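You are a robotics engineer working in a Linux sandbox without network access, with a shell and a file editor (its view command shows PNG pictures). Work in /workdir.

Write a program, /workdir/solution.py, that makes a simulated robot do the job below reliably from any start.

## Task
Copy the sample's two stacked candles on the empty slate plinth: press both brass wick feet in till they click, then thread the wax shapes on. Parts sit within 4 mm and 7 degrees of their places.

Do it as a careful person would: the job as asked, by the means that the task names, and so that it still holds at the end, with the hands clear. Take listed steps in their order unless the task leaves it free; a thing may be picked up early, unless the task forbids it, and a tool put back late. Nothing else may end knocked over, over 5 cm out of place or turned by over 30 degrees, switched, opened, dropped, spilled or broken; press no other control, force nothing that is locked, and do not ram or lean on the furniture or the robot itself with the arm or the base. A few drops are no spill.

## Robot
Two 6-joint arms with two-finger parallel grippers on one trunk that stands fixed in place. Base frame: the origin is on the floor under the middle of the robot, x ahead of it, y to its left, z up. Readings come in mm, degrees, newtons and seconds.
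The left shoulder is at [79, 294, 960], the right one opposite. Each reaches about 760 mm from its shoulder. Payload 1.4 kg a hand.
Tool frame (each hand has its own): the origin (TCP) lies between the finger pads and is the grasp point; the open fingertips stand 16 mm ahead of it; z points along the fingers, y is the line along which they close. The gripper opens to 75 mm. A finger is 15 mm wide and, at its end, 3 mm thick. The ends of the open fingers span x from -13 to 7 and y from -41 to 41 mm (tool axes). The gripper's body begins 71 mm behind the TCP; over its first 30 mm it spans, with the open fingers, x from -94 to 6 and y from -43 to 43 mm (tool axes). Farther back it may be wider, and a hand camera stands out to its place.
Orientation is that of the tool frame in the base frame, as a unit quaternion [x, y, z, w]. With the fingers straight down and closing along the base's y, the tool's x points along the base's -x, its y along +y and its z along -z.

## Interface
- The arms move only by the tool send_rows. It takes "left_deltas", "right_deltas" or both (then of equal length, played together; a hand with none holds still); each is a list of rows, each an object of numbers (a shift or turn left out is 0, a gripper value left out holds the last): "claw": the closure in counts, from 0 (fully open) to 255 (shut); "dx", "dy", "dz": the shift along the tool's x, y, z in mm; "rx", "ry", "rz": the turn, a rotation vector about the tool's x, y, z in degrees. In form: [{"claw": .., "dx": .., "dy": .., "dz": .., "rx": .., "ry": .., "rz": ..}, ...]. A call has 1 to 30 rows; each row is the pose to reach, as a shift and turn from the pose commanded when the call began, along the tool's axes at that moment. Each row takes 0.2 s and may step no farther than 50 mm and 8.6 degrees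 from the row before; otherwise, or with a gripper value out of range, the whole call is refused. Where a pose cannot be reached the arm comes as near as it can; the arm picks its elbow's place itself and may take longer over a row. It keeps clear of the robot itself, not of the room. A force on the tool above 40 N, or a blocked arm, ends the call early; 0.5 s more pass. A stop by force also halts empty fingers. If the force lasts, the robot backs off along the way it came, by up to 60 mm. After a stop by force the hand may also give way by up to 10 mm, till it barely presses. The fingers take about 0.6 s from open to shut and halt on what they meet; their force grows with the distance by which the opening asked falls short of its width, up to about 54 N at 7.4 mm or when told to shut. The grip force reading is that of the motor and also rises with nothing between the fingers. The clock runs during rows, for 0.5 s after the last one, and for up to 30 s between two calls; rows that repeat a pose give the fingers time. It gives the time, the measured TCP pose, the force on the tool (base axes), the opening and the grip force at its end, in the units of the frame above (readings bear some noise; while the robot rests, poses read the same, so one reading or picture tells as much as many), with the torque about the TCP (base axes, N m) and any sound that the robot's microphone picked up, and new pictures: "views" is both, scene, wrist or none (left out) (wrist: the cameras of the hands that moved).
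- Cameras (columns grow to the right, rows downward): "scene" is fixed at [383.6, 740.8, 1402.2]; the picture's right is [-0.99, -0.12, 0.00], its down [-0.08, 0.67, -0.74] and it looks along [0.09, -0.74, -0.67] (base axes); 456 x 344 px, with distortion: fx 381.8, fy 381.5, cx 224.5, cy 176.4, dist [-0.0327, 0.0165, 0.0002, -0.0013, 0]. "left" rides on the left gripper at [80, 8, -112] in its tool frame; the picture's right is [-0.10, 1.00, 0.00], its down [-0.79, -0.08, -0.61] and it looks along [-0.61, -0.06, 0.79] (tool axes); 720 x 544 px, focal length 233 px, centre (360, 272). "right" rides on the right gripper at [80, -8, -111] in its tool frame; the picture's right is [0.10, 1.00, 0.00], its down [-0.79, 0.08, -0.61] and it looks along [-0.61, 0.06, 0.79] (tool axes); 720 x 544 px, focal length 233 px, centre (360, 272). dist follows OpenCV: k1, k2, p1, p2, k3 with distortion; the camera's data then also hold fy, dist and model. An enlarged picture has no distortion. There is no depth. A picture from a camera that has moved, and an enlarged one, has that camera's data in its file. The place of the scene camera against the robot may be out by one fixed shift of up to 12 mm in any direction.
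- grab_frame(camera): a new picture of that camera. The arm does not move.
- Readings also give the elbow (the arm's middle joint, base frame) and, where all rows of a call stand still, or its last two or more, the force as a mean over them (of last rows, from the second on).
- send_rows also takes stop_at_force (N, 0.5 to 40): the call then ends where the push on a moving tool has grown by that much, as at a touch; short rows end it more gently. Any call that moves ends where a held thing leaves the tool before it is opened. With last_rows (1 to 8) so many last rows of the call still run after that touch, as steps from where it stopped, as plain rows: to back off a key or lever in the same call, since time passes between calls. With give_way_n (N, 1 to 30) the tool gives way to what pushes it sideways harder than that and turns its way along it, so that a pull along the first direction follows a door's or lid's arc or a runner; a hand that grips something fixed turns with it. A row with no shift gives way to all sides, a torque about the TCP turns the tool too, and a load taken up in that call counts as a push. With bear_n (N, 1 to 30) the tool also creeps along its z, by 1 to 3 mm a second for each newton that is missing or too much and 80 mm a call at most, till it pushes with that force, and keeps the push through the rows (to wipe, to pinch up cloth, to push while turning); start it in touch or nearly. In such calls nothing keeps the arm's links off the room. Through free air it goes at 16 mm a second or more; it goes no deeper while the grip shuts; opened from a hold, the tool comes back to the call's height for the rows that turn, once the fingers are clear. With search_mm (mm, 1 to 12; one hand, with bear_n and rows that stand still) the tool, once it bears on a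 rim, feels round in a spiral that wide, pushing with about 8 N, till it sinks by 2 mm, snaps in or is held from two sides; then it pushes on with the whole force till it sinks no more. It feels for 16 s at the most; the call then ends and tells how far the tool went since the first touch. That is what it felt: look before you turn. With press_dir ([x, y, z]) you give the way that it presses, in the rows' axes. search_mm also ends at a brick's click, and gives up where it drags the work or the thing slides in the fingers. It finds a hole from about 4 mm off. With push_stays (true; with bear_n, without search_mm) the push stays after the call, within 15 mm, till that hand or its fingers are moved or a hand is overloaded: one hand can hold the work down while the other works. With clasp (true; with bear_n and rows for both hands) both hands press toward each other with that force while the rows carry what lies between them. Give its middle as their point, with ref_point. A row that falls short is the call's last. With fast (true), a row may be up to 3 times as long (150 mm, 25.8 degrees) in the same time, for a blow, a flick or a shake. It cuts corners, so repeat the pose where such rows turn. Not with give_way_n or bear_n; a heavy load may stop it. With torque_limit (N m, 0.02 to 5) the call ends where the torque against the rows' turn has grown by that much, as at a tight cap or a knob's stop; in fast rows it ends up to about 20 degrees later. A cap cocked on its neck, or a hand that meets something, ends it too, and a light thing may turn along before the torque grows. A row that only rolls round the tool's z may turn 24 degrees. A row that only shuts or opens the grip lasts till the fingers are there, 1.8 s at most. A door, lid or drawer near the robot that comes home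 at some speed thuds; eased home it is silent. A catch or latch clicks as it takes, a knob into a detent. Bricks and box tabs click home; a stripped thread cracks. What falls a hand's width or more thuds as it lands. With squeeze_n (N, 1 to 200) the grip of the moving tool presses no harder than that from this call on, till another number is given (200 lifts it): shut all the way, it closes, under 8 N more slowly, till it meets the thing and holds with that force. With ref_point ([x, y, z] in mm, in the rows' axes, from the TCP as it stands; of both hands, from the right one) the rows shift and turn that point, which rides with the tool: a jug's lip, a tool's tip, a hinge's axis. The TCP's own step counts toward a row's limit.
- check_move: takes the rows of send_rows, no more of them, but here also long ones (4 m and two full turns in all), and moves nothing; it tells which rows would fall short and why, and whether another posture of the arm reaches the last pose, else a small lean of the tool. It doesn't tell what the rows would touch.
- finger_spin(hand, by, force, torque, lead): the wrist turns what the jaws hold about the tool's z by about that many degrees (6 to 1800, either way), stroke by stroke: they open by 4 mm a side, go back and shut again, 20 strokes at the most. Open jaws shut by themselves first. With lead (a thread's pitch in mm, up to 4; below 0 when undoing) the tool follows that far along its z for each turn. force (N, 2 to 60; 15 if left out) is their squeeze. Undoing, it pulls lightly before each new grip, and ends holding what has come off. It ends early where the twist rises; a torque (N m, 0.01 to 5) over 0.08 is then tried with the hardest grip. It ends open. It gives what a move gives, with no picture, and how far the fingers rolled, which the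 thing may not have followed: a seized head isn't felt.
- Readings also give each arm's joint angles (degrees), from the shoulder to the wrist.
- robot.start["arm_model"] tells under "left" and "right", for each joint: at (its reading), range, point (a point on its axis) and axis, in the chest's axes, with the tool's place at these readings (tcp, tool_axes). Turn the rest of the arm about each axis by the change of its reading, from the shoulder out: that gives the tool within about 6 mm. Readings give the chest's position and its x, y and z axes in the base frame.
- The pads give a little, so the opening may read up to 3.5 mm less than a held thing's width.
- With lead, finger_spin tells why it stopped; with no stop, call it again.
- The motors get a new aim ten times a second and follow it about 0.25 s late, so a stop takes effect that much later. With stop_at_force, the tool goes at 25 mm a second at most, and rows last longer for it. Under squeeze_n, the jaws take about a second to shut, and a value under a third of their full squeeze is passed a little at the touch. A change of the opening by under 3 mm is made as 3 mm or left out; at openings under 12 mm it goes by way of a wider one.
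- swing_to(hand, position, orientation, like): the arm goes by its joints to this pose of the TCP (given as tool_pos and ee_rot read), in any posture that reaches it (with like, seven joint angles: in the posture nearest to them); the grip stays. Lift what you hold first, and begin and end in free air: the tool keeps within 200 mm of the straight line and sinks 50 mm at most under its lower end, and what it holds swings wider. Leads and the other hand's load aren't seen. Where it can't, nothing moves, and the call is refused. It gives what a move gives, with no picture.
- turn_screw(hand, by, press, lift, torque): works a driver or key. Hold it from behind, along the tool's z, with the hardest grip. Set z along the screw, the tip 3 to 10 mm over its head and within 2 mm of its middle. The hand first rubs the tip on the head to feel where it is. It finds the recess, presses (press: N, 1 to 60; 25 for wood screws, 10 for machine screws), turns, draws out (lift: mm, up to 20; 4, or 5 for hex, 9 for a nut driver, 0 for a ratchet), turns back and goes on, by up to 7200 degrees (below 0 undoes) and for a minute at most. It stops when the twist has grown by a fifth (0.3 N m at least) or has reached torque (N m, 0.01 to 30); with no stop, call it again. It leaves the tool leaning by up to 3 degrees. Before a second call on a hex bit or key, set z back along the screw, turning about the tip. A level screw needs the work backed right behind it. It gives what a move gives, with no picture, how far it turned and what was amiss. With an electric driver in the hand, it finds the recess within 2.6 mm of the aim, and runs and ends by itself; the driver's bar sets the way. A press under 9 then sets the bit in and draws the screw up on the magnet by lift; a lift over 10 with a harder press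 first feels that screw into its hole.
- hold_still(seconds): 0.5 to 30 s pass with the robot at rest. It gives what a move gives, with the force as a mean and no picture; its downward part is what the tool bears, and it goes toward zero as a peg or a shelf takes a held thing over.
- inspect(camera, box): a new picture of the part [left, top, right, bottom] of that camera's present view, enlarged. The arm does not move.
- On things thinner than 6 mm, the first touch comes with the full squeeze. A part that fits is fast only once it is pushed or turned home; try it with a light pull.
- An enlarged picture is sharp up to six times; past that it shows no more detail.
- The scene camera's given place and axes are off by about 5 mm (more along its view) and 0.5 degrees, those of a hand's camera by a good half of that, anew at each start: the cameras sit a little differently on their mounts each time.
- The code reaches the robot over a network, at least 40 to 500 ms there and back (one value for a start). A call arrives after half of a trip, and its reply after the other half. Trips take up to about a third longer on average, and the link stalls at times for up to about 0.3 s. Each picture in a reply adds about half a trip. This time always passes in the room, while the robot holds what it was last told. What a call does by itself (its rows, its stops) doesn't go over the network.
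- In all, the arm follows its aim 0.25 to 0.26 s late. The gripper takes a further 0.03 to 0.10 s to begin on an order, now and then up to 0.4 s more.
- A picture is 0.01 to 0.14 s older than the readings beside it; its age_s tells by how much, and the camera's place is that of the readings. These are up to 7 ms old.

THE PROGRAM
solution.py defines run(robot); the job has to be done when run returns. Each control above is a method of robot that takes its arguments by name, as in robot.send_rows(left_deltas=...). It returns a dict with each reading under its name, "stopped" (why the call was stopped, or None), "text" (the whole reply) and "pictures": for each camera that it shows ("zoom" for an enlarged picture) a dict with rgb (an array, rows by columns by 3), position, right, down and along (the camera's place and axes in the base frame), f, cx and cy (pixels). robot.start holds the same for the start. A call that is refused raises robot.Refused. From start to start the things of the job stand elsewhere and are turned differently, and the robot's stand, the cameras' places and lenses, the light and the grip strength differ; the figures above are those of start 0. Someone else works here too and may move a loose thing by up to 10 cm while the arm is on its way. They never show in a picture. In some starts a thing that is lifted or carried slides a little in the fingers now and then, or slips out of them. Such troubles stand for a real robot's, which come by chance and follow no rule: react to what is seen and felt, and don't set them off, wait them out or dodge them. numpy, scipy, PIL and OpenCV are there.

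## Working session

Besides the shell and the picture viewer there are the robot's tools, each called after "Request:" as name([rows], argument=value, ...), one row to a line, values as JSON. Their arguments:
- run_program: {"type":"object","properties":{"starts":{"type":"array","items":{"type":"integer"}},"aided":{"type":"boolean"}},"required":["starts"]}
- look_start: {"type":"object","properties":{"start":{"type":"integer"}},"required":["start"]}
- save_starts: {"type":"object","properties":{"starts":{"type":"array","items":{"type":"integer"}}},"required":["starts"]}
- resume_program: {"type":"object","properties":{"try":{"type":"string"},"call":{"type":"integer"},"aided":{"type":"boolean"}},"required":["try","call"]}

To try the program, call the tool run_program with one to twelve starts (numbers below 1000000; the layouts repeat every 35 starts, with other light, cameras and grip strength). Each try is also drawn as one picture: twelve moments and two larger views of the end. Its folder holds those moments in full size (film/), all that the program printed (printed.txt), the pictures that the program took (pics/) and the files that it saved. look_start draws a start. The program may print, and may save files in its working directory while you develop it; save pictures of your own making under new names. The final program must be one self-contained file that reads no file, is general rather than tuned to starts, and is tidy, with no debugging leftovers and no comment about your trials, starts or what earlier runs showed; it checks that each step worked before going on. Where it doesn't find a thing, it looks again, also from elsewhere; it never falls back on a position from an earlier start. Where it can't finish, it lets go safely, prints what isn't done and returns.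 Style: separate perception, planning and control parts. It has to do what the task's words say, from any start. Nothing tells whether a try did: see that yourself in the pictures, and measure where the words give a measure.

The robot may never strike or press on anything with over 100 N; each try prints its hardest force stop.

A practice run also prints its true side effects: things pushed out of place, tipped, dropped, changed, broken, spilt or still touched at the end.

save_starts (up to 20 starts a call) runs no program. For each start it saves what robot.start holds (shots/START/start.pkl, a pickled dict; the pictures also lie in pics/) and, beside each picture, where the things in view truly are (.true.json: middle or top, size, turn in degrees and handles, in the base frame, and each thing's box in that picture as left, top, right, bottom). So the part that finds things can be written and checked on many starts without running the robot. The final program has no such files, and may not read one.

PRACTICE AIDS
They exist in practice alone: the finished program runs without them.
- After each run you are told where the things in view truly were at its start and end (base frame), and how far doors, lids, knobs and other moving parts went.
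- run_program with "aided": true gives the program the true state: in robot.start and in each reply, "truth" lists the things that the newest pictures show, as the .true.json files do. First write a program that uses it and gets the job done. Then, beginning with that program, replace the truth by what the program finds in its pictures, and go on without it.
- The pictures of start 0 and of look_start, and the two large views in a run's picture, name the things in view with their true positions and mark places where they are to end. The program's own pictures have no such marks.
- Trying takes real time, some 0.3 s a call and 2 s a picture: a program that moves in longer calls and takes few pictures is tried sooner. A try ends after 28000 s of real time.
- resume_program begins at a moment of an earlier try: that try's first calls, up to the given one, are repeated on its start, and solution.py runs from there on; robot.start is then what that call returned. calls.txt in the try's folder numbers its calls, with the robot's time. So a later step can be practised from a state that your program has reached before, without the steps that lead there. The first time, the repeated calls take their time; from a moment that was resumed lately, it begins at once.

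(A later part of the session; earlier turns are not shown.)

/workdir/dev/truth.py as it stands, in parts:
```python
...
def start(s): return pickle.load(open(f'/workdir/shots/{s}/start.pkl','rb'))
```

```bash
cd /workdir; cat src/e_scene.py
```

```text
# ======================================================================================
# Perception: the scene
# ======================================================================================

CELL = 5.0
GRID = np.stack(np.meshgrid(np.arange(170, 1000, CELL), np.arange(-750, 750, CELL), [TABLE],
                            indexing="ij"), axis=-1)[:, :, 0]
ON_TABLE = np.array([8, 8, 1.0, 0.3, 0.3, 0])  # how a standing part may differ from a guess
PLINTH_ON_TABLE = np.array([8, 8, 1.5, 0.4, 0.4, 4])
SEATED = np.array([2, 2, 1.5, 1.5, 1.5, 0])
IN_HAND = np.array([3, 0.7, 3, 2, 8, 2])
CERTAIN = 1.5  # votes for the side that a name plate is on
UNCALIBRATED = np.array([30, 30, 30, 4, 4, 0])
PLAIN_COLOURS = ("teal", "green", "pink", "purple", "blue", "orange")


def outline_of(thing):
    return silhouette(thing.cloud, 56 if thing.shape else 140)


def look_alikes(colour):
    """The shapes that come in a colour, or in one that is hard to tell from it."""
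    if colour in ("yellow", "brass"):
        return [DISC, FOOT]
    return [shape for other, shape in WAX_SHAPES if other == colour]


def recognise(view, colour, spot, covered, spread):
    """The shape that stands at a patch of colour and its fit, or None twice."""
    fits = [(fit_outline(view, silhouette(shape.cloud, 56), shift(*spot, TABLE), spread,
                         colour, covered, search=8), shape) for shape in look_alikes(colour)]
    if not all(fit for fit, _ in fits):
        return None, None
    (best, shape), *rivals = sorted(fits, key=lambda pair: pair[0].scatter)
    sure = (best.seen > 0.7 and best.support > 0.72
            and all(best.scatter < 0.75 * rival.scatter for rival, _ in rivals)
            and colour_share(view, apply(best.pose, shape.cloud), colour, covered) > 0.4)
    return (shape, best) if sure else (None, None)


def stands_free(view, shape, pose):
    """Whether bare wood shows nearly all round a part."""
    middle = shape.cloud.mean(axis=0)
    halo, _ = silhouette(middle + 1.45 * (shape.cloud - middle), 40)(view, pose)
    return view.coloured("wood", view.project(apply(pose, halo))).mean() > 0.85


def find_plinths(view, covered):
    """Fits of the plinths that show outside the covered pixels."""
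    foot, top = (view.project(GRID + UP * height) for height in (2, PLINTH_SIZE[Z]))
    known = view.shows(foot, covered) & view.shows(top, covered) & (view.depth(GRID) > 30)
    slate = view.coloured("slate", foot) & view.coloured("slate", top)
    wood = view.coloured("wood", foot) | view.coloured("wood", top)
    evidence = (slate.astype(np.float32) - wood) * known
    cells = lattice(range(-26, 27), range(-26, 27), (0,)).reshape(53, 53, 3) * CELL
    headings, scores = range(0, 180, 4), []
    for heading in headings:
        beyond = (abs(apply(turn(Z, -heading), cells)) - PLINTH_SIZE / 2)[..., :2].max(axis=2)
        inner, rim = beyond < 0, (beyond > 2) & (beyond < 16)
        scores.append(cv2.filter2D(evidence, -1, inner / inner.sum() - rim / rim.sum()))
    scores = np.array(scores)
    while scores.max() > 0.9:
        index, *cell = np.unravel_index(scores.argmax(), scores.shape)
        guess = shift(*GRID[tuple(cell)]) @ turn(Z, headings[index])
        scores[:, norm(GRID - guess[:3, 3]) < 100] = 0
        fit = fit_outline(view, silhouette(PLINTH_CLOUD, 140), guess, PLINTH_ON_TABLE,
                          "slate", covered, search=8)
        if fit and fit.seen > 0.75 and fit.support > 0.6:
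            yield fit


def bears_candles(view, pose):
    """Whether wax shows over a plinth's sockets; None if they are out of sight."""
    pixels = view.project(apply(pose, lattice(SOCKETS, (-12, 0, 12), (22, 26, 30))))
    if not view.shows(pixels).all():
        return None
    bare = view.coloured("slate", pixels).mean()
    return None if 0.2 < bare < 0.7 else bare <= 0.2


def plate_evidence(view, pose, covered):
    """Above zero if a plinth's name plate is on its -y side, below if on the other."""
    facing = np.sign(apply(invert(pose), view.eye)[Y])
    side, heights = (facing * PLINTH_SIZE[Y] / 2,), (7, 10, 13)
    middle = view.project(apply(pose, lattice(range(-30, 31, 5), side, heights)))
    ends = view.project(apply(pose, lattice((-70, -55, 55, 70), side, heights)))
    clear = view.shows(np.vstack([middle, ends]), covered).mean() > 0.9
    outside = abs(apply(invert(pose), view.eye)[Y]) - PLINTH_SIZE[Y] / 2
    width = 12 * view.scale(pose[:3, 3]) * outside / norm(view.eye - pose[:3, 3])
    if not clear or width < 3 or view.coloured("slate", ends).mean() < 0.7:
        return 0.0
    return facing * np.clip(4 * (view.coloured("slate", middle).mean() - 0.6), -1, 1)


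def candle_scorer(view, foot):
    """A function that tells how many mm of a candle show the colours of a stack of parts."""
    toward = (view.eye - foot) * (1, 1, 0)
    distance, eye_height = norm(toward), view.eye[Z] - foot[Z]
    heights = np.arange(-40, 180)
    strip = np.linspace(-6, 6, 5)[:, None] * np.cross(UP, unit(toward))
    pixels = view.project(foot + heights[:, None, None] * UP + strip)
    sums = {colour: np.cumsum(view.coloured(IN_ANY_LIGHT.get(colour, colour), pixels).mean(axis=1))
            for colour, _ in WAX_SHAPES}

    def on_axis(shape, base, side):
        """The heights on the candle's axis that line up with a profile's near or far side."""
        return [eye_height + (base + z - eye_height) * distance / (distance + side * radius)
                for radius, z in shape.profile]

    @cache
    def score(stack):
        bases = np.cumsum([0] + [part.shape.height for part in stack])
        borders = [min(on_axis(part.shape, base, -1)) for part, base in zip(stack, bases)]
        borders += [max(on_axis(part.shape, bases[-2], 1)) for part in stack[-1:]]
        return sum(np.ptp(np.interp(borders[i:i + 2], heights, sums[part.colour]))
                   for i, part in enumerate(stack))

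    return score


def read_candles(view, pose, parts):
    """The stacks of parts that best explain the sample's colours, and the share they explain."""
    scorers = [candle_scorer(view, apply(pose, (x, 0, SOCKET_FLOOR + FOOT.height)))
               for x in SOCKETS]

    def matched(stacks):
        return sum(score(stack) for score, stack in zip(scorers, stacks))

    def length(stack):
        return sum(part.shape.height for part in stack)

    beam = [((), ())]
    for _ in parts:
        grown = {stacks for first, second in beam for part in set(parts) - {*first, *second}
                 for stacks in ((first + (part,), second), (first, second + (part,)))
                 if max(map(length, stacks)) <= WICK_HEIGHT - FOOT.height}
        beam = sorted(grown, key=lambda stacks: length(sum(stacks, ())) - matched(stacks))[:300]
    return (beam[0], matched(beam[0]) / length(parts)) if beam else (None, 0.0)


class Scene:
    """What stands where, kept up to date from the hand cameras' shots."""

    def __init__(self, mounts):
        self.estimate = Estimate(mounts)
        self.wax = [Thing(f"{colour} {shape.name}", colour, shape) for colour, shape in WAX_SHAPES]
        self.wicks = [Thing("footed wick", "brass", FOOT) for _ in SOCKETS]
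        self.plinth, self.sample = Thing("empty plinth", "slate"), Thing("sample", "slate")
        self.things = [self.sample, self.plinth, *self.wax, *self.wicks]
        self.wood = {side: 230 * WOOD for side in mounts}
        self.plate_votes = {self.plinth: 0.0, self.sample: 0.0}
        self.seen = np.zeros(GRID.shape[:2], bool)
        self.explained = np.zeros(GRID.shape[:2], bool)  # as bare table or a known thing

    def known(self, *states):
        return [t for t in self.things if t.pose is not None and t.state in states]

    def seat_of(self, part):
        return apply(self.plinth.pose, part.seat)

    def below(self, part):
        """The parts that belong under a part."""
        return [other for other in self.wicks + self.wax if other.seat is not None
                and other.seat[X] == part.seat[X] and other.seat[Z] < part.seat[Z]]

    def clutter(self):
        """The cells of the table on which something unknown stands."""
        unknown = (self.seen & ~self.explained).astype(np.uint8)
        return cv2.morphologyEx(unknown, cv2.MORPH_OPEN, np.ones((5, 5)))

    def view(self, shot):
        """The shot as a view from where its camera is thought to be."""
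        wood = wood_colour(shot.picture["rgb"]) if shot.picture["f"] < 400 else None
        if wood is not None:
            self.wood[shot.side] = wood
        view = View(shot.picture, self.wood[shot.side], self.estimate.shot_pose(shot))
        paint_hand(view, self.estimate.tool_pose(shot.side, shot.joints), shot.opening)
        return view

    def cover(self, view, thing=None):
        """The pixels in which something may hide a thing, or that anything known fills."""
        clouds = [apply(other.pose, other.cloud)
                  for other in self.known("standing", "held", "mounted") if other is not thing]
        if self.sample.pose is not None:
            column = DISC.cloud[::4] * (1.03, 1.03, WICK_HEIGHT / DISC.height)
            clouds += [apply(self.sample.pose @ shift(x, 0, SOCKET_FLOOR), column) for x in SOCKETS]
        far = norm((apply(thing.pose, thing.cloud) - view.eye)[:, :2]).max() if thing else np.inf
        mask = view.hand.copy()
        if view.eye[X] < SHELF[:, X].max():
            for y in range(-450, 450, 100):
                view.paint(mask, np.clip(SHELF, (100, y, 0), (np.inf, y + 100, np.inf)))
        for cloud in clouds:
            if norm((cloud - view.eye)[:, :2]).min() < far:
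                view.paint(mask, cloud)
        return mask

    def calibrate_mount(self, shot):
        """Find where the camera sits on its hand from a shot of the fingertips."""
        tool = self.estimate.tool_pose(shot.side, shot.joints)
        view = self.view(shot)
        view.hand = view.blank()
        fit = fit_fingertips(view, tool, shot.opening)
        if not fit or fit.support < 0.85:
            return False
        offset = self.estimate[shot.side][MOUNT][:3] - (invert(tool) @ fit.pose)[:3, 3]
        self.estimate.reset(shot.side, offset, 0.05, slice(MOUNT.start, MOUNT.start + 3))
        return True

    def calibrate_arms(self, shots):
        """Get a first estimate of the arms' errors from parts that colour alone tells apart."""
        for shot in shots:
            self.estimate.begin(shot)
            view, fits = self.view(shot), {}
            for part in (part for part in self.wax if part.colour in PLAIN_COLOURS):
                for spot in colour_spots(view, part.colour, view.hand):
                    shape, fit = recognise(view, part.colour, spot, view.hand, UNCALIBRATED)
                    if shape and stands_free(view, shape, fit.pose):
                        fits[part] = fit
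                        if part.pose is None or norm(spot - part.position[:2]) > 100:
                            self.estimate.place(part, fit.pose)
            self._update(shot, view, fits)

    def observe(self, shot):
        """Bring the scene up to date with a shot. Gives its view and the things seen in it."""
        self.estimate.begin(shot)
        view, fits = self.view(shot), {}
        for thing in self.known("standing"):
            self._track(view, thing, fits)
        self._find_plinths(view, fits)
        self._find_parts(view, fits)
        self._update(shot, view, fits)
        self._find_seated(view)
        self._find_plates(view, fits)
        self._map_table(view, fits)
        return view, fits

    def measure_grip(self, shot, part, grip):
        """The TCP's pose in the frame of the part that it holds, or None if that does not show."""
        view, outline = self.view(shot), silhouette(part.cloud, 90)
        view.pose = self.estimate.camera_pose(shot.side, np.eye(4))
        for tilts, search in (((0,), 2.5), ((-24, -12, 0, 12, 24), 8)):
            guesses = [shift(*GRIP_POINT) @ turn(Y, tilt) @ shift(*-GRIP_POINT) @ invert(grip)
                       for tilt in tilts]
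            fit = best_fit(fit_outline(view, outline, guess, IN_HAND, part.colour, search=search)
                           for guess in guesses)
            if fit and fit.support > 0.72:
                return invert(fit.pose)
        return None

    def read_sample(self, view):
        """Give each part its seat, if the view shows the sample's candles clearly."""
        pixels = view.project(apply(self.sample.pose, lattice(SOCKETS, (0,), range(20, 150, 10))))
        if not view.shows(pixels).all():
            return False
        stacks, share = read_candles(view, self.sample.pose, self.wax)
        if share < 0.75:
            return False
        for x, stack in zip(SOCKETS, stacks):
            height = SOCKET_FLOOR + FOOT.height
            for part in stack:
                part.seat = np.array([x, 0, height])
                height += part.shape.height
        return True

    def _update(self, shot, view, fits):
        self.estimate.update(shot, view, fits)
        for thing in self.known("standing"):
            thing.pose = self.estimate.pose_of(thing)
        for part in self.known("mounted"):
            part.pose = shift(*self.seat_of(part))

    def _track(self, view, thing, fits):
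        """Look for a thing where it was; it is missing if that place shows well without it."""
        placed = apply(thing.pose, thing.cloud)
        if not view.shows(view.project(placed)).any() or not view.overlooks(thing.position, 3.5):
            return
        covered = self.cover(view, thing)
        spread = ON_TABLE if thing.shape else PLINTH_ON_TABLE
        fit = best_fit(fit_outline(view, outline_of(thing), thing.pose, spread, thing.colour,
                                   covered, search) for search in (1.5, 4))
        if not fit:
            return
        share = colour_share(view, apply(fit.pose, thing.cloud), thing.colour, covered)
        if fit.support > 0.68 and share > 0.15 and fit.seen > (0.5 if thing.shape else 0.25):
            fits[thing] = fit
        elif fit.seen > 0.6 and fit.support < (0.7 if share < 0.05 else 0.45):
            thing.state = "missing"

    def _find_plinths(self, view, fits):
        wanted = {self.plinth, self.sample} - set(self.known("standing"))
        for fit in find_plinths(view, self.cover(view)) if wanted else ():
            thing = {True: self.sample, False: self.plinth}.get(bears_candles(view, fit.pose))
            if thing in wanted:
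                if thing.pose is not None and thing.pose[:3, X] @ fit.pose[:3, X] < 0:
                    fit.pose, fit.points = fit.pose @ turn(Z, 180), fit.points * (-1, -1, 1)
                self.estimate.place(thing, fit.pose)
                fits[thing] = fit

    def _find_parts(self, view, fits):
        """Look for missing parts in the patches of colour that nothing known accounts for."""
        covered = self.cover(view)
        for part in (part for part in self.wax + self.wicks if part.state == "missing"):
            for spot in colour_spots(view, part.colour, covered):
                shape, fit = recognise(view, part.colour, spot, covered, ON_TABLE)
                if shape is part.shape:
                    self.estimate.place(part, fit.pose)
                    view.paint(covered, apply(part.pose, part.cloud))
                    fits[part] = fit
                    break

    def _find_seated(self, view):
        """Look for missing parts on top of the candles."""
        for part in self.known("missing"):
            if part.seat is None or any(other.state != "mounted" for other in self.below(part)):
                continue
            pose = shift(*self.seat_of(part))
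            cloud = np.maximum(part.cloud, (-np.inf, -np.inf, PLINTH_SIZE[Z] - part.seat[Z]))
            fit = fit_outline(view, silhouette(cloud, 56), pose, SEATED, part.colour, search=2)
            if (fit and fit.seen > 0.5 and fit.support > 0.6
                    and norm((fit.pose - pose)[:3, 3]) < 4 and lean_of(fit.pose) < 7
                    and colour_share(view, apply(pose, cloud), part.colour, view.hand) > 0.3):
                part.pose, part.state = pose, "mounted"

    def _find_plates(self, view, fits):
        """Turn each plinth's frame so that its name plate faces -y, until that is certain."""
        for plinth in self.plate_votes.keys() & fits.keys():
            if self.plate_votes[plinth] < CERTAIN:
                votes = self.plate_votes[plinth] + plate_evidence(
                    view, plinth.pose, self.cover(view, plinth))
                if votes < 0:
                    self.estimate.reverse(plinth)
                self.plate_votes[plinth] = abs(votes)

    def _map_table(self, view, fits):
        pixels = view.project(GRID)
        seen = view.overlooks(GRID, 2.5) & view.shows(pixels, self.cover(view))
        self.seen |= seen
        self.explained |= seen & view.coloured("wood", pixels)
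        for thing in fits:
            local = abs(apply(invert(thing.pose), GRID))
            self.explained |= (local < thing.cloud.max(axis=0) + 12).all(axis=2)
```

```bash
cd /workdir; cat src/g_plan.py src/h_control.py
```

```text
# ======================================================================================
# Planning
# ======================================================================================

CRUISE = TABLE + SOCKET_FLOOR + WICK_HEIGHT + 25  # above everything on the table
HOVER = 45.0
WAX_LEANS, WICK_LEANS = (-12, 0, 15, 30, 45, 50, 54), (12, 30, 45, 52, 60, 68)
STEEPEST_PRESS = 52  # the greatest lean at which the wrist presses well
GENTLE_DROP = 22.0  # how far a shape may slide down its wick
LEAST_GAP = 6.0

# Joint angles of the left arm; the right arm mirrors them.
PARKED = (70, 0, 92, 75, 0, 0)
SURVEY = ((20, 5, 92, 78, 0, 20), (-35, 3, 95, 78, 0, -35), (-30, 25, 66, 76, -12, 70),
          (-30, 30, 55, 76, 0, -25), (-25, 25, 66, 78, 12, -100), (8, 32, 52, 76, 0, -10),
          (15, 25, 66, 78, -12, 95))


def posture(side, joints):
    sign = SIDES[side]
    return np.multiply(joints, (sign, 1, 1, 1, sign, sign))


def open_width(part):
    return 50.0 if part.shape is FOOT else min(2 * part.shape.radius + 18, FULL_OPENING)


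@cache
def hand_spheres(opening):
    """Rows of x, y, z and radius that cover the gripper, the wrist and the camera."""
    finger = []
    for z in np.linspace(14, PALM, 9):
        thickness = np.interp(-z, (-14, 13, 56), (3, 7, 34))
        finger += [(x, y, z) for x in np.linspace(6, z - 21, round((45 - z) / 12))
                   for y in (0, thickness)]
    half = max(55, opening / 2 + 35)
    body = lattice(np.linspace(6, -94, 8), np.linspace(-half, half, 10), (PALM, -95))
    points = np.vstack([*both_fingers(np.array(finger), opening), body])
    return np.vstack([
        np.pad(points, ((0, 0), (0, 1))),
        lattice((-44,), (0,), (-115, -140, -165), (36,)),
        lattice((5, 25, 45, 65), (0,), (-127,), (14,)),
        lattice((84,), (-10, 10), (-123,), (15,)),
    ])


def placed_spheres(pose, spheres):
    return np.c_[apply(pose, spheres[:, :3]), spheres[:, 3]]


def underside(pose):
    """The height of the hand's lowest point."""
    spheres = placed_spheres(pose, hand_spheres(FULL_OPENING))
    return (spheres[:, Z] - spheres[:, 3]).min()


def forearm_spheres(side, joints):
    elbow, wrist, hand = (SHOULDER[side] @ joint_frames(joints))[2:5, :3, 3]
    centres = np.vstack([np.linspace(elbow, wrist, 9), np.linspace(wrist, hand, 3)])
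    return np.c_[centres, [35] * 9 + [45] * 3]


def headroom(grip):
    """How far up a held part's axis a wick may reach before it nears the gripper's body."""
    origin, axis = invert(grip)[:3, 3], grip[Z, :3]
    length = (PALM - origin[Z]) / min(axis[Z], -0.1)
    return np.inf if origin[X] + length * axis[X] > PALM_EDGE + 5 else length - 6


def grip_for(part, lean):
    """The TCP's pose in a part's frame: as low as the table and the wick let the hand come."""
    grip = hand_pose((0, 0, 0), 0, lean) @ shift(*-GRIP_POINT)
    if part.shape is FOOT:
        return shift(z=max(WICK_HEIGHT - headroom(grip), 40 - underside(grip))) @ grip
    return shift(z=3 - apply(grip, FINGERTIP_CORNERS)[:, Z].min()) @ grip


def block(pose, length, width, top, radius=0.0):
    """An upright obstacle, as a function that gives the distances of points from it."""
    inverse = invert(pose)

    def distances(points):
        beyond = np.maximum(abs(apply(inverse, points)[:, :2]) - (length / 2, width / 2), 0)
        return norm(np.maximum(np.c_[norm(beyond) - radius, points[:, Z] - top], 0))

    return distances


def post(position, radius, height):
    return block(shift(*position), 0, 0, position[Z] + height, radius)


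def heap(cells, top):
    """The obstacle that stands on some cells of the table's grid."""
    aside = CELL * cv2.distanceTransform(1 - cells, cv2.DIST_L2, 3)

    def distances(points):
        index = np.round((points - GRID[0, 0])[:, :2] / CELL).astype(int)
        row, column = np.clip(index, 0, np.array(cells.shape) - 1).T
        return np.hypot(aside[row, column], np.maximum(points[:, Z] - top, 0))

    return distances


def clearance(spheres, obstacles):
    return min((distances(spheres[:, :3]) - spheres[:, 3]).min() for distances in obstacles)


@dataclass
class Site:
    """A place at which a part is taken up or put down."""

    position: np.ndarray
    wick: float  # how far a wick stands up from there
    obstacles: list


@dataclass
class Stance:
    """How a hand holds a part at a site."""

    side: str
    grip: np.ndarray  # the TCP's pose in the part's frame
    heading: float
    low: float  # how far above the site the part is when the hand can go no lower
    high: float  # the same, when the hand is clear of the site
    ease: float = 0.0  # up to 1, with room to spare in the joints and round the hand

    def at(self, position, rise=0.0):
        return shift(*(position + UP * rise)) @ turn(Z, self.heading) @ self.grip


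class Planner:
    """Chooses arms, grips, viewpoints and routes."""

    def __init__(self, scene):
        self.scene, self.estimate = scene, scene.estimate

    def obstacles(self, ignoring):
        scene, found = self.scene, []
        for thing in set(scene.known("standing", "mounted")) - set(ignoring) - {scene.sample}:
            if thing.shape:
                found.append(post(thing.position, thing.shape.radius, thing.shape.height))
            else:
                found.append(block(thing.pose, *PLINTH_SIZE[:2], TABLE + PLINTH_SIZE[Z]))
            if thing.shape is FOOT:
                found.append(post(thing.position, 10, WICK_HEIGHT + 5))
        found.append(block(scene.sample.pose, *PLINTH_SIZE[:2], TABLE + PLINTH_SIZE[Z]))
        found += [post(apply(scene.sample.pose, (x, 0, SOCKET_FLOOR)), DISC.radius + 4, WICK_HEIGHT)
                  for x in SOCKETS]
        found += [post(shoulder[:3, 3], 75, 300) for shoulder in SHOULDER.values()]
        found.append(block(shift(*SHELF.mean(axis=0)), *np.ptp(SHELF, axis=0)[:2], SHELF.max()))
        return found + [heap(scene.clutter(), TABLE + 55)]

    def table_site(self, part, position):
        return Site(position, WICK_HEIGHT if part.shape is FOOT else 0.0, self.obstacles([part]))

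    def seat_site(self, part):
        obstacles = self.obstacles([part, self.scene.plinth, *self.scene.below(part)])
        return Site(self.scene.seat_of(part), SOCKET_FLOOR + WICK_HEIGHT - part.seat[Z], obstacles)

    def leeway(self, side, pose):
        """How far the joints are from their limits at a pose."""
        joints = self.estimate.rough_joints_at(side, pose)
        return np.minimum(joints - JOINT_RANGE[:, 0], JOINT_RANGE[:, 1] - joints).min()

    def stance(self, side, grip, opening, site, headings=range(0, 360, 10)):
        """The easiest stance with a given grip at a site, or None."""
        low = max(site.wick - headroom(grip), 0.0)
        high = max(site.wick + 10 - apply(grip, FINGERTIP_CORNERS)[:, Z].min(), HOVER)
        best = None
        for heading in headings:
            stance = Stance(side, grip, heading, low, high)
            pose = stance.at(site.position, low)
            leeway = self.leeway(side, stance.at(site.position, high))
            if leeway < 1:
                continue
            joints = self.estimate.rough_joints_at(side, pose)
            spheres = np.vstack([placed_spheres(pose, hand_spheres(opening)),
                                 forearm_spheres(side, joints)])
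            room = min(min(leeway, self.leeway(side, pose)) / 10,
                       (clearance(spheres, site.obstacles) - LEAST_GAP) / 18, 1)
            stance.ease = room * (1 - (abs(joints[4]) + abs(joints[5])) / 1000)
            if stance.ease > (best.ease if best else 0):
                best = stance
        return best

    def carry(self, part, source, target, leans):
        """The merit of the best way to carry a part between two sites, and its two stances."""
        best = (-np.inf, None, None)
        for side, lean in product(SIDES, leans):
            grip = grip_for(part, lean)
            put = self.stance(side, grip, open_width(part), target)
            take = put and self.stance(side, grip, open_width(part), source)
            if take:
                merit = (min(take.ease, put.ease) - put.low / 50 - (put.low > GENTLE_DROP)
                         - abs(lean - 15) / 300 - max(lean - 45, 0) / 18)
                best = max(best, (merit, take, put), key=lambda option: option[0])
        return best

    def free_spots(self, part):
        """Places in the middle of the table with room for a part, the nearest first."""
        cells = GRID[::8, ::8][(self.scene.seen & self.scene.explained)[::8, ::8]]
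        cells = cells[(abs(cells[:, :2] - (420, 0)) < (160, 420)).all(axis=1)]
        gaps = np.min([distances(cells) for distances in self.obstacles([part])], axis=0)
        return sorted(cells[gaps > part.shape.radius + 28], key=lambda cell: norm(
            cell - part.position) + norm(cell - self.scene.plinth.position))

    def next_move(self, part):
        """The stance to take a part up in, and the spot at which it has to change hands, if any."""
        source, seat = self.table_site(part, part.position), self.seat_site(part)
        leans = last_leans = WAX_LEANS
        if part.shape is FOOT:
            leans, last_leans = WICK_LEANS, [lean for lean in WICK_LEANS if lean <= STEEPEST_PRESS]
        merit, take, _ = self.carry(part, source, seat, last_leans)
        move = take, None
        for spot in self.free_spots(part):
            if merit > -0.5:
                break
            stop = Site(spot, source.wick, source.obstacles)
            first, take, _ = self.carry(part, source, stop, leans)
            second = self.carry(part, stop, seat, last_leans)[0] if take else first
            if min(first, second) - 0.8 > merit:
                merit, move = min(first, second) - 0.8, (take, spot)
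        if move[0] is None:
            raise Unfinished(f"no hand can bring the {part.name} to its place")
        return move

    def viewpoints(self, point, leans=(10, 25, 40, 55)):
        """Arms and poses from which a point shows beside the fingers, the easiest first."""
        found = []
        for side, lean, heading in product(SIDES, leans, range(0, 360, 30)):
            pose = hand_pose(point, heading, lean) @ shift(x=-30)
            pose = pose @ shift(z=(underside(pose) - CRUISE) / math.cos(math.radians(lean)))
            leeway = self.leeway(side, pose)
            if leeway > 3 and self.in_front(side, pose):
                found.append((leans.index(lean) - min(leeway, 30) / 12, side, pose))
        return [option[1:] for option in sorted(found, key=lambda option: option[0])]

    def in_front(self, side, pose):
        """Whether a hand is clear of both shoulders."""
        shoulders = [post(shoulder[:3, 3], 75, 300) for shoulder in SHOULDER.values()]
        return clearance(placed_spheres(pose, hand_spheres(FULL_OPENING)), shoulders) > 20

    def aloft(self, side, pose, hang=0.0):
        """The reachable pose nearest to one raised until what hangs from it clears everything."""
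        for _ in range(3):
            rise = max(CRUISE - min(underside(pose), pose[Z, 3] - hang), 0)
            joints = self.estimate.joints_at(side, shift(z=rise) @ pose)
            within = np.clip(joints, *JOINT_RANGE.T)
            if np.array_equal(joints, within):
                return shift(z=rise) @ pose
            joints[[1, 3]] -= (within[2] - joints[2]) / 2  # keeps the aim as the elbow bends
            pose = self.estimate.tool_pose(side, np.clip(joints, *JOINT_RANGE.T))
        return pose

    def route(self, side, start, goal, hang=0.0):
        """Poses that lead up from start and over everything to the place above goal."""
        first, last = (self.estimate.joints_at(side, self.aloft(side, pose, hang))
                       for pose in (start, goal))
        count = 2 + math.ceil((abs(last - first) / (2.5, 2.5, 3, 4, 4, 4.5)).max())
        shares = (1 - np.cos(np.linspace(0, math.pi, count))) / 2
        poses = [self.estimate.tool_pose(side, first + (last - first) * share) for share in shares]
        return [self.aloft(side, pose, hang) for pose in poses]


# ======================================================================================
# Control
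# ======================================================================================

ROW_SHIFT, ROW_TURN, MOST_ROWS = 45.0, 8.0, 30
HEADING_PLAY = 0.11  # backlash of the first joint, to either side
WIDE_BOX = [90, 0, 630, 408]


def pose_from(position, axes):
    pose = shift(*position)
    pose[:3, :3] = Rotation.from_matrix(np.transpose(axes)).as_matrix()
    return pose


def camera_reading(picture):
    return pose_from(picture["position"], [picture[axis] for axis in ("right", "down", "along")])


def camera_mount(start, side):
    """The pose of a hand's camera in its tool frame, as the robot gives it."""
    model = start["arm_model"][side]
    tool = pose_from(np.add(model["tcp"], start["chest position"]), model["tool_axes"])
    return invert(tool) @ camera_reading(start["pictures"][side])


def subdivide(start, poses, pace):
    """Poses filled in so that no step is longer than pace or turns more than a row may."""
    path = []
    for before, pose in zip([start, *poses], poses):
        step = step_between(before, pose)
        count = max(math.ceil(max(norm(step[:3]) / pace, norm(step[3:]) / ROW_TURN)), 1)
        path += [nudged(before, step * (i + 1) / count) for i in range(count)]
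    return path


class Arm:
    """One arm with its gripper and camera, moved in true poses."""

    def __init__(self, robot, side, estimate):
        self.robot, self.side, self.estimate = robot, side, estimate
        self.joints = None
        self._note(robot.start)
        self.aim = self.reading  # the pose last commanded, as the robot reads poses
        self.trim = np.zeros(6)  # what the joints' aims need on top, against friction and load

    @property
    def pose(self):
        return self.estimate.tool_pose(self.side, self.joints)

    def _note(self, reply):
        axes = Rotation.from_quat(reply[f"{self.side}_ee_rot"]).as_matrix().T
        self._note_reading(pose_from(reply[f"{self.side}_tool_pos"], axes))
        self.opening = reply[f"{self.side}_gripper_width"]
        self.force = np.array(reply.get(f"{self.side}_mean force", reply[f"{self.side}_ft_force"]))

    def _note_reading(self, reading):
        joints = joints_for(invert(SHOULDER[self.side]) @ reading)
        if self.joints is not None:
            joints[0] += np.clip(self.joints[0] - joints[0], -HEADING_PLAY, HEADING_PLAY)
        self.reading, self.joints = reading, joints

    def aim_for(self, pose):
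        joints = self.estimate.joints_at(self.side, pose) + self.trim
        return SHOULDER[self.side] @ joint_frames(joints)[-1]

    def send(self, aims, pace=ROW_SHIFT, opening=None, **options):
        """Run through aims. Gives the robot's last reply."""
        aims = subdivide(self.aim, aims, pace)
        for first in range(0, len(aims), MOST_ROWS):
            rows = []
            for aim in aims[first:first + MOST_ROWS]:
                step = step_between(np.eye(4), invert(self.aim) @ aim)
                rows.append(dict(zip(("dx", "dy", "dz", "rx", "ry", "rz"), step.tolist())))
            if opening is not None:
                rows[0]["claw"] = round(255 * (1 - opening / FULL_OPENING))
            reply = self.robot.send_rows(**{f"{self.side}_deltas": rows}, **options)
            self._note(reply)
            self.aim = self.reading if reply["stopped"] else aim
            if reply["stopped"]:
                break
        return reply

    def follow(self, poses, pace=ROW_SHIFT, rest=0, **options):
        aims = [self.aim_for(pose) for pose in poses]
        return self.send(aims + aims[-1:] * rest, pace, **options)

    def settle(self, goal, tolerance=1.0):
        """Go to a pose, and correct until the TCP lies within tolerance of it."""
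        self.follow([goal], rest=1)
        for _ in range(6):
            if norm((goal - self.pose)[:3, 3] * (1, 1, 0.6)) < tolerance:
                break
            self.trim += 0.45 * (self.estimate.joints_at(self.side, goal) - self.joints)
            self.follow([goal])
        return norm((goal - self.pose)[:3, 3])

    def shot(self, box=WIDE_BOX):
        picture = self.robot.inspect(camera=self.side, box=box)["pictures"]["zoom"]
        self._note_reading(camera_reading(picture) @ invert(self.estimate.mounts[self.side]))
        return Shot(self.side, self.joints, self.opening, picture)
```

```bash
cd /workdir; cat dev/x_common.py dev/x4.py dev/p1.py dev/build.sh dev/ed.py dev/truth.py dev/vz.py dev/mont.py
```

```text
import pickle
np.set_printoptions(precision=2,suppress=True,linewidth=200)
SURVEY=[(20,5,92,78,0,20),(10,25,66,78,-12,95),(-30,25,66,76,-12,70),(-35,3,95,78,0,-35),(-25,25,66,78,12,-100),(-30,30,55,76,0,-25),(8,32,52,76,0,15)]
PARK=(70,0,92,75,0,0)
def mir(side,p):
    s=SIDES[side];return SHOULDER[side]@joint_frames(np.multiply(p,(s,1,1,1,s,s)))[-1]
def travel(arm,goal,floor=950,**k):
    arm.trim[:]=0
    q0=joints_for(invert(SHOULDER[arm.side])@arm.pose);q1=joints_for(invert(SHOULDER[arm.side])@goal)
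    floor=min(floor,arm.pose[2,3],goal[2,3]);n=2
    while 1:
        P=[SHOULDER[arm.side]@joint_frames(q0+(q1-q0)*(1-np.cos(np.pi*i/n))/2)[-1] for i in range(n+1)]
        S=np.array([step_between(a,b) for a,b in zip(P,P[1:])])
        if norm(S[:,:3]).max()<42 and norm(S[:,3:]).max()<7.5: break
        n+=1
    for p in P: p[2,3]=max(p[2,3],floor)
    return arm.follow(P[1:],rest=1,**k)
def setup(robot,sides=('right','left')):
    sc=Scene({s:camera_mount(robot.start,s) for s in SIDES});arms={s:Arm(robot,s,sc.estimate) for s in SIDES}
    shots=[]
    for s in SIDES: travel(arms[s],mir(s,PARK))
    for s in sides:
        a=arms[s];ok=False
        for p in SURVEY:
            travel(a,mir(s,p));shots.append(a.shot())
            ok=ok or sc.calibrate_mount(shots[-1])
        if s!=sides[-1]: travel(a,mir(s,PARK))
    sc.calibrate_arms(shots)
    for sh in shots: sc.observe(sh)
    print('not found',[x.name for x in sc.things if x.pose is None or x.state!='standing'])
    return sc,arms,shots
def rep(tag,a,r,ref=None):
    extra={k:v for k,v in r.items() if not k.startswith(('left','right','chest','text','pictures','truth','stops'))}
    print(tag,'pos',a.pose[:3,3] if ref is None else step_between(ref,a.pose),'F',a.force,'w',a.opening,extra)
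def heading_to(side,p): 
    d=p[:2]-SHOULDER[side][:2,3];return math.degrees(math.atan2(d[1],d[0]))

_send=Arm.send
def send(self,*a,**k):
    r=_send(self,*a,**k)
    for l in r['text'].split('\n'):
        if not l.startswith(('left_','right_','t:','chest','left joints','right joints','stops so')): print('   TEXT',r['t'],l)
    return r
Arm.send=send
def box_round(a,pts,most=6):
    cam=a.estimate.camera_pose(a.side,a.pose);l=apply(invert(cam),pts);px=l[:,:2]/np.maximum(l[:,2:],10)*233+(360,272)
    lo,hi=np.clip(px.min(0),0,(720,544)),np.clip(px.max(0),0,(720,544));k=np.clip(((hi-lo)/(720,544)).max()*1.15,1/most,1)
    half=k*np.array([360,272]);c=np.clip((lo+hi)/2,half,np.array([720,544])-half)
    return [int(round(v)) for v in (*(c-half),*(c+half))]
def jac(q):
    F=joint_frames(q);ax=joint_axes(F)
    return np.hstack([np.cross(ax,F[6,:3,3]-F[:6,:3,3])/1000,ax]).T
def stiff(a,r):
    dq=joints_for(invert(SHOULDER[a.side])@a.aim)-joints_for(invert(SHOULDER[a.side])@a.reading)
    tau=-jac(a.joints).T@np.r_[a.force,r[a.side+'_moment']]
    print('    dq',dq,'tau',tau,'M',r[a.side+'_moment'])
def dump(sc,shots): pickle.dump(([s.__dict__ for s in shots],sc.estimate.mounts),open('shots.pkl','wb'))
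def best_heading(a,p,lean,zs):
    def m(h):
        q=np.array([a.estimate.joints_at(a.side,hand_pose((p[0],p[1],z),h,lean)) for z in zs])
        return min(np.minimum(q-JOINT_RANGE[:,0]-(0,0,12,0,0,0),JOINT_RANGE[:,1]-q).min(),8)-abs(q[0,5])/100
    h=max(range(-180,180,5),key=m);print('  heading',h,'margin',round(m(h),1));return h
K=np.array([80,80,80,10,10,10])
def mount_wick(sc,a,look,w,rel,up=50):
    h=heading_to(a.side,w.position);G=hand_pose(w.position+UP*up,h,45)
    travel(a,shift(z=60)@G@shift(z=-90));look()
    G=hand_pose(w.position+UP*up,h,45);a.follow([G@shift(z=-40)],20,opening=30);look()
    G=hand_pose(w.position+UP*up,h,45);r=a.follow([G],10);print(a.settle(G))
    r=a.follow([G],rest=4,opening=0);look()
    hold=invert(a.pose)@w.pose;w.state='held'
    r=a.follow([shift(z=130)@G],15,rest=1)
    h=heading_to(a.side,(sc.plinth.pose@rel)[:3,3])
    def goal():
        S=sc.plinth.pose@rel;P=hand_pose(S[:3,3],h,45);return shift(*(S-P@hold)[:3,3])@P
    pl=lambda: look(box_round(a,apply(sc.plinth.pose,PLINTH_CLOUD)))
    travel(a,shift(z=110)@goal());pl()
    a.follow([shift(z=12)@goal()],15,rest=1)
    for off in ((0,0),(3,0),(-3,0),(0,3),(0,-3),(0,0)):
        a.follow([shift(z=10)@goal()]);w.pose=a.pose@hold;P=shift(*off)@goal();print(off,a.settle(shift(z=7.5)@P,0.8))
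        r=push(a,shift(z=4)@P,(0,1,2,3,3));rep(3,a,r,P)
        for k in (1,2,3,4):
            if (a.pose-P)[2,3]<2.2: break
            q=a.estimate.joints_at(a.side,shift(z=3)@P)+a.trim;J=jac(a.joints);Q=[]
            for an in np.arange(13)*math.tau/12+k*2:
                u=np.array([math.cos(an),math.sin(an),0]);Q.append(q+np.degrees(J[:3].T@(1.2*u-3*UP)/K+np.linalg.solve(J,np.r_[u*k*1.5e-3,0,0,0])))
            Q+=[q+np.degrees(J[:3].T@(-3*UP)/K)]*2
            r=a.send([SHOULDER[a.side]@joint_frames(x)[-1] for x in Q],6);rep(f' circle {k}',a,r,P)
    P=shift(*(a.pose-P)[:2,3])@P
    r=push(a,P,(6,9,12,14,16,18,20,20,20,16,12,8,4,0,0));rep('press',a,r,P)
    r=a.send([a.aim]*3,opening=75);rep('open',a,r,P)
    w.pose=sc.plinth.pose@rel;w.state='mounted'
    a.follow([shift(z=140)@P],20)
def repress(sc,a,rel,lean=12,up=105):
    p=(sc.plinth.pose@rel)[:3,3];h=best_heading(a,p,lean,(850,925));P=hand_pose(p+UP*up,h,lean)
    travel(a,shift(z=925-P[2,3])@P,opening=40);a.follow([P],15);a.settle(P);a.follow([P],rest=3,opening=0,squeeze_n=200)
    r=push(a,P,(3,6,9,12,14,16,18,20,20,20,16,12,8,4,0,0));rep('press',a,r,P);a.send([a.aim]*3,opening=30);return P
def push(a,P,Fs):
    q=a.estimate.joints_at(a.side,P)+a.trim;d=(np.degrees(1/K)+a.estimate[a.side][SAG])*(jac(a.joints)[:3].T@-UP)
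    return a.send([SHOULDER[a.side]@joint_frames(q+d*F)[-1] for F in Fs])
def run(robot):
    sc,arms,shots=setup(robot,('left',));a=arms['left']
    w=max(sc.wicks,key=lambda t:t.position[1] if t.pose is not None else -999)
    def look(box=WIDE_BOX):
        sh=a.shot(box);shots.append(sh);return sc.observe(sh)
    S=max((sc.plinth.pose@shift(x,0,SOCKET_FLOOR) for x in SOCKETS),key=lambda p:p[1,3]);rel=invert(sc.plinth.pose)@S
    mount_wick(sc,a,look,w,rel,62)
    P=repress(sc,a,rel) if 0 else None
    p=(sc.plinth.pose@rel)[:3,3];h=best_heading(a,p,12,(850,925));P=hand_pose((*p[:2],885),h,12)
    travel(a,shift(z=42)@P,opening=13);a.settle(P);out=[]
    for y in range(2,40,2):
        r=a.follow([P@shift(y=y)],rest=1);out.append((y,(invert(P)@a.pose)[1,3],a.force@P[:3,1]))
        if r.get('heard'): break
    print(np.array(out).T);a.follow([P],opening=40);a.follow([shift(z=42)@P])
    if r.get('heard'): P=repress(sc,a,rel);a.follow([shift(z=70)@P],20)
    seat=769;N={x.name:x for x in sc.wax}
    for name,lean in (('cream rosette',10),('pink rosette',20),('purple rosette',50),('cream saucer',45),('blue cone',45)):
        x=N[name];print('==',name,len(shots));h=best_heading(a,x.position,lean,(756,900))
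        def G():
            T=hand_pose(x.position,h,lean);T=T@shift(z=-6);T[2,3]=TABLE+2.5+6*abs(math.sin(math.radians(lean)))+14*math.cos(math.radians(lean));return T
        travel(a,shift(z=150)@G(),opening=2*x.shape.radius+16);look();a.follow([shift(z=40)@G()],25,rest=1);look();a.settle(shift(z=12)@G());print(a.settle(G()));look(box_round(a,apply(x.pose,x.cloud*1.5)))
        r=a.send([a.aim],opening=0,squeeze_n=10);rep('grip',a,r,G());hold=invert(a.pose)@x.pose;x.state='held';T=a.pose
        a.follow([shift(z=50)@T],12,rest=1);shots.append(a.shot(box_round(a,apply(a.pose@hold,x.cloud*1.3))));a.follow([shift(z=150)@T],25)
        p=(sc.plinth.pose@rel)[:3,3];h=best_heading(a,p,lean,(786,935))
        def goal(z):
            P=hand_pose((0,0,0),h,lean);return shift(*(np.r_[(sc.plinth.pose@rel)[:2,3],z]-(P@hold)[:3,3]))@P
        a.follow([shift(z=930-a.pose[2,3])@a.pose]);travel(a,goal(917));x.pose=a.pose@hold;look();print(a.settle(goal(900.5)));shots.append(a.shot(box_round(a,apply(a.pose@hold,x.cloud*1.5))))
        r=a.follow([goal(887)],3,rest=1);rep('on',a,r,goal(887))
        if (a.pose-goal(887))[2,3]>6: print('MISSED');break
        low=seat if lean<0 else max(seat,897-60/math.cos(math.radians(lean))-(goal(0)@shift(z=6))[2,3]-6/math.cos(math.radians(lean)))
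        r=a.follow([goal(low)],6,rest=1);rep(f'down {low-seat:.0f}',a,r,goal(low));shots.append(a.shot(box_round(a,apply(a.pose@hold,x.cloud*1.5))))
        r=a.send([a.aim]*3,opening=75);x.state='mounted';x.pose=shift(*p[:2],seat);seat+=x.shape.height
        a.follow([goal(917)],20)
    look();dump(sc,shots)
from sol import *
from truth import *
import time,sys
L=['red disc','cream rosette','green saucer','yellow disc','pink rosette','blue cone'],['teal disc','orange ball','purple rosette','cream saucer','red ball']
def make(s):
    d=start(s);sc=Scene({k:camera_mount(d,k) for k in SIDES});N={t.name:t for t in sc.things};wk=list(sc.wicks)
    sc.estimate.place(sc.sample,shift(800,150,740)@turn(Z,-90));sc.seen[:]=sc.explained[:]=True
    for t in truth(s):
        n=t['name'].replace(' wax','').replace(' slate','').replace('finished ','');P=shift(*t['centre'][:2],740)@turn(Z,[v for k,v in t.items() if 'turn' in k or 'yaw' in k][0])
        if n=='sample sign': sc.explained&=~(abs(apply(invert(P),GRID))<(65,30,9)).all(2)
        else: sc.estimate.place(wk.pop() if 'wick' in n else N[n],P)
    for x,l in zip(SOCKETS,L):
        h=29
        for n in l: N[n].seat=np.array([x,0,h]);h+=N[n].shape.height
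    return sc
if __name__=='__main__':
  for s in map(int,sys.argv[1:]) if sys.argv[1:] else range(35):
    sc=make(s);pl=Planner(sc);t0=time.time();out=[]
    ws=sorted([w for w in sc.wicks if w.pose is not None],key=lambda w:w.position[1])
    for w,x in zip(ws,sorted(SOCKETS,key=lambda x:x*sc.plinth.pose[1,0])): w.seat=np.array([x,0,15.])
    for p in ws+sorted(sc.wax,key=lambda p:p.seat[2]):
        if p.pose is None: out.append('?')
        else:
          o=''
          for k in range(3):
            try: st,spot=pl.next_move(p)
            except Unfinished: o+='FAIL'+str(p.position[:2]);break
            put=pl.stance(st.side,st.grip,open_width(p),pl.seat_site(p) if spot is None else pl.table_site(p,spot));e=min(st.ease,put.ease)
            o+=f"{st.side[0]}{math.degrees(math.asin(st.grip[0,2])):.0f}"+(f"d{put.low:.0f}" if put.low>0.5 else '')+(f"e{e:.1f}" if e<0.45 else '')
            if spot is None: break
            o+='>';p.pose=shift(*spot)
          out.append(o)
        p.pose=shift(*sc.seat_of(p));p.state='mounted'
    print(s,*out,f'{time.time()-t0:.0f}s')
#!/bin/bash
# usage: build.sh extra files appended
cd /workdir; cat src/[a-z]_*.py > solution.py; for f in "$@"; do cat dev/$f >> solution.py; done; cp solution.py dev/sol.py; python3 -m py_compile solution.py
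def sub(p,a,b,new):
    p='/workdir/src/'+p;s=open(p).read();assert s.count(a)==1,(p,a,s.count(a));i=s.index(a);j=s.index(b,i) if b else len(s);open(p,'w').write(s[:i]+new+s[j:])
def rep(p,a,b):
    p='/workdir/src/'+p;s=open(p).read();assert s.count(a)==1,(p,a,s.count(a));open(p,'w').write(s.replace(a,b))
import json,pickle,glob,numpy as np
def truth(s):
    seen={}
    for c in ('scene','left','right'):
        for t in json.load(open(f'/workdir/shots/{s}/pics/000_{c}.true.json'))['things']:
            seen[(t['name'],tuple(t['centre']))]=t
    return list(seen.values())
def start(s): return pickle.load(open(f'/workdir/shots/{s}/start.pkl','rb'))
import numpy as np,cv2
def draw(v,sets,centre=None,r=None,size=480,gain=1.0):
    if centre is None: M=np.array([[size/720,0,0],[0,size/720,0.]]);wh=(size,int(size*544/720))
    else:
        c=v.project(centre);r=v.scale(centre)*r;k=size/2/r;M=np.array([[k,0,size/2-c[0]*k],[0,k,size/2-c[1]*k]]);wh=(size,size)
    im=cv2.warpAffine((np.clip(v.image*gain,0,1)*255).astype(np.uint8)[...,::-1].copy(),M,wh,flags=cv2.INTER_CUBIC)
    for pts,col in zip(sets,((0,255,0),(0,0,255),(255,255,0),(255,0,255))*20):
        px=v.project(pts) if pts.shape[-1]==3 else pts
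        for q in px: cv2.circle(im,tuple(np.round(16*(M@np.r_[np.clip(q,-3000,3000),1])).astype(int)),12,col,-1,cv2.LINE_AA,4)
    return im
def ring(r,z,n=60):
    a=np.linspace(0,6.283,n);return np.c_[r*np.cos(a),r*np.sin(a),a*0+z]
import sys,cv2,numpy as np
def mont(ims,cols,out,w=None,labels=None):
    if w: ims=[cv2.resize(i,(w,int(round(w*ims[0].shape[0]/ims[0].shape[1]))),interpolation=cv2.INTER_AREA if w<i.shape[1] else cv2.INTER_CUBIC) for i in ims]
    ims=[np.ascontiguousarray(i) for i in ims]
    if labels:
        for i,l in zip(ims,labels):
            cv2.putText(i,str(l),(4,16),0,0.5,(0,0,0),3);cv2.putText(i,str(l),(4,16),0,0.5,(0,255,255),1)
    while len(ims)%cols: ims.append(ims[0]*0)
    cv2.imwrite(out,np.vstack([np.hstack(ims[i:i+cols]) for i in range(0,len(ims),cols)]))
if __name__=='__main__':
    fs=sys.argv[4:]
    mont([cv2.imread(f) for f in fs],int(sys.argv[2]),sys.argv[1],int(sys.argv[3]),[f.split('/')[-1][:-4] for f in fs])
```

View /workdir/start0/pics/000_scene.png

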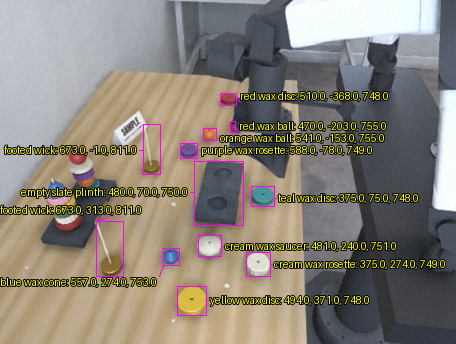

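```bash
cd /workdir; ls runs/014_start0 runs/014_start0/film; ls runs/014_start0/pics | head -8; head -c 1500 runs/014_start0/calls.txt; echo; tail -c 2500 runs/014_start0/printed.txt; cat runs/014_start0/pics/$(ls runs/014_start0/pics | grep json | tail -1) | head -c 1200; python3 -c "
import pickle
d=pickle.load(open('shots/0/start.pkl','rb'));print(d.keys())"
```

```text
runs/014_start0:
calls.txt
film
film.png
pics
printed.txt
shots.pkl
solution.py

runs/014_start0/film:
00_0s.png
01_25s.png
02_56s.png
03_74s.png
04_92s.png
05_124s.png
06_154s.png
07_190s.png
08_226s.png
09_265s.png
10_334s.png
11_378s.png
000_left.json
000_left.png
000_right.json
000_right.png
000_scene.json
000_scene.png
005_zoom.json
005_zoom.png
1 4.5 s send_rows
2 8.3 s send_rows
3 12.1 s send_rows
4 12.2 s inspect
5 16.8 s send_rows
6 16.9 s inspect
7 20.2 s send_rows
8 20.3 s inspect
9 25.5 s send_rows
10 25.6 s inspect
11 29.7 s send_rows
12 29.8 s inspect
13 34.3 s send_rows
14 34.4 s inspect
15 37.8 s send_rows
16 37.9 s inspect
17 43.9 s send_rows
18 44.0 s inspect
19 46.2 s send_rows
20 46.3 s inspect
21 47.9 s send_rows
22 49.0 s send_rows
23 49.8 s send_rows
24 50.6 s send_rows
25 51.4 s send_rows
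26 53.3 s send_rows
27 53.4 s inspect
28 56.3 s send_rows
29 59.3 s send_rows
30 59.5 s inspect
31 62.1 s send_rows
32 63.0 s send_rows
33 64.0 s send_rows
34 64.8 s send_rows
35 65.6 s send_rows
36 66.5 s send_rows
37 67.3 s send_rows
38 68.3 s send_rows
39 70.0 s send_rows
40 74.0 s send_rows
41 74.8 s send_rows
42 75.8 s send_rows
43 76.7 s send_rows
44 77.5 s send_rows
45 78.3 s send_rows
46 79.9 s send_rows
47 80.8 s send_rows
48 81.8 s send_rows
49 82.6 s send_rows
50 83.4 s send_rows
51 84.2 s send_rows
52 85.1 s send_rows
53 85.9 s send_rows
54 87.5 s send_rows
55 91.5 s send_rows
56 96.4 s send_rows
57 102.4 s send_rows
58 103.2 s send_rows
59 104.2 s send_rows
60 105.0 s send_rows
61 105.8 s send_rows
62 106.7 s send_rows
63 108.3 s send_rows
64 112.3 s send_rows
65 117.2 s send_rows
66 123.2 s send_rows
67 124.0 s send_rows
68 125.0 s send_rows
69 125.8 s send_rows
70 126.7 s send_rows
71 127.5 s send_rows
72 129.1 s send_rows
73 133.1 s send_rows
74 138.0 s send_rows
75 144.0 s send_rows
76 144.8 s sen
degrees)
1854.3502867454276
grip pos [-488.28 1790.18   62.44    0.04    0.02    0.01] F [ 0.19 -0.23  0.  ] w 0.0 {'stopped': None, 't': 316.3}
   TEXT 317.4 left hand out of reach, approached as far as the arm can: row 2 (row 2: the arm is stretched; short by 13.0 mm and 0.0 degrees)
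   TEXT 318.4 left hand out of reach, approached as far as the arm can: row 1 (row 1: the arm is stretched; short by 22.0 mm and 0.0 degrees)
  heading -25 margin 8.0
   TEXT 326.1 left hand out of reach, approached as far as the arm can: row 1 (row 1: the arm is stretched; short by 24.0 mm and 5.0 degrees)
   TEXT 327.0 left hand out of reach, approached as far as the arm can: row 1 (row 1: the arm would meet the robot's body; short by 14.0 mm and 3.0 degrees)
   TEXT 327.9 left hand out of reach, approached as far as the arm can: row 1 (row 1: the arm is stretched; short by 39.0 mm and 3.0 degrees)
   TEXT 328.7 left hand out of reach, approached as far as the arm can: row 1 (row 1: the arm is stretched; short by 41.0 mm and 2.0 degrees)
   TEXT 329.6 left hand out of reach, approached as far as the arm can: row 1 (row 1: the arm would meet the robot's body; short by 38.0 mm and 3.0 degrees)
   TEXT 330.4 left hand out of reach, approached as far as the arm can: row 1 (row 1: the arm would meet the robot's body; short by 44.0 mm and 5.0 degrees)
1865.4773378351185
   TEXT 331.6 left hand out of reach, approached as far as the arm can: row 2 (row 2: the arm would meet the robot's body; short by 4.0 mm and 0.0 degrees)
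on pos [ 1474.15 -1127.92  -164.1     -7.49    -0.69   -52.2 ] F [0.1 0.9 1.1] w 0.0 {'stopped': None, 't': 331.6}
   TEXT 332.4 left hand out of reach, approached as far as the arm can: row 1 (row 1: the arm is stretched; short by 6.0 mm and 0.0 degrees)
down 0 pos [ 1474.1  -1128.5    -97.79    -7.68    -0.8    -52.24] F [-0.5  0.   0.6] w 0.0 {'stopped': None, 't': 332.4}
== blue cone 39
  heading -5 margin 8.0
   TEXT 336.4 stopped in row 3 (right hand): the arm was blocked (arm near the other arm); the commanded pose is now the measured one
   TEXT 343.1 heard: pop
3.649668803841913
grip pos [-3.07  3.08 -6.14  0.1   0.19 -0.08] F [-0.2  -0.28  0.79] w 1.8 {'stopped': None, 't': 358.8}
  heading -25 margin 8.0
0.8769900730785328
on pos [-0.36 -0.1   3.7  -0.06 -0.32 -0.  ] F [-0.1  0.6 -0.9] w 1.3 {'stopped': None, 't': 371.8}
down 0 pos [-0.2   0.04  4.82 -0.11 -0.39  0.04] F [ 0.6 -0.7 -1.2] w 1.3 {'stopped': None, 't': 374.1}
   TEXT 376.3 heard: thud
{"position": [359.2, 189.7, 952.6], "right": [0.4654, 0.884, 0.0432], "down": [0.104, -0.1032, 0.9892], "along": [0.879, -0.4559, -0.1399], "f": 310.7, "cx": 360.0, "cy": 362.7, "age_s": 0.019}dict_keys(['stopped', 'text', 't', 'left_tool_pos', 'left_ee_rot', 'left_ft_force', 'left_moment', 'left_gripper_width', 'left_gripper_force', 'left_joint angles', 'left_elbow', 'right_tool_pos', 'right_ee_rot', 'right_ft_force', 'right_moment', 'right_gripper_width', 'right_gripper_force', 'right_joint angles', 'right_elbow', 'chest position', 'chest axes', 'pictures', 'arm_model'])
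```

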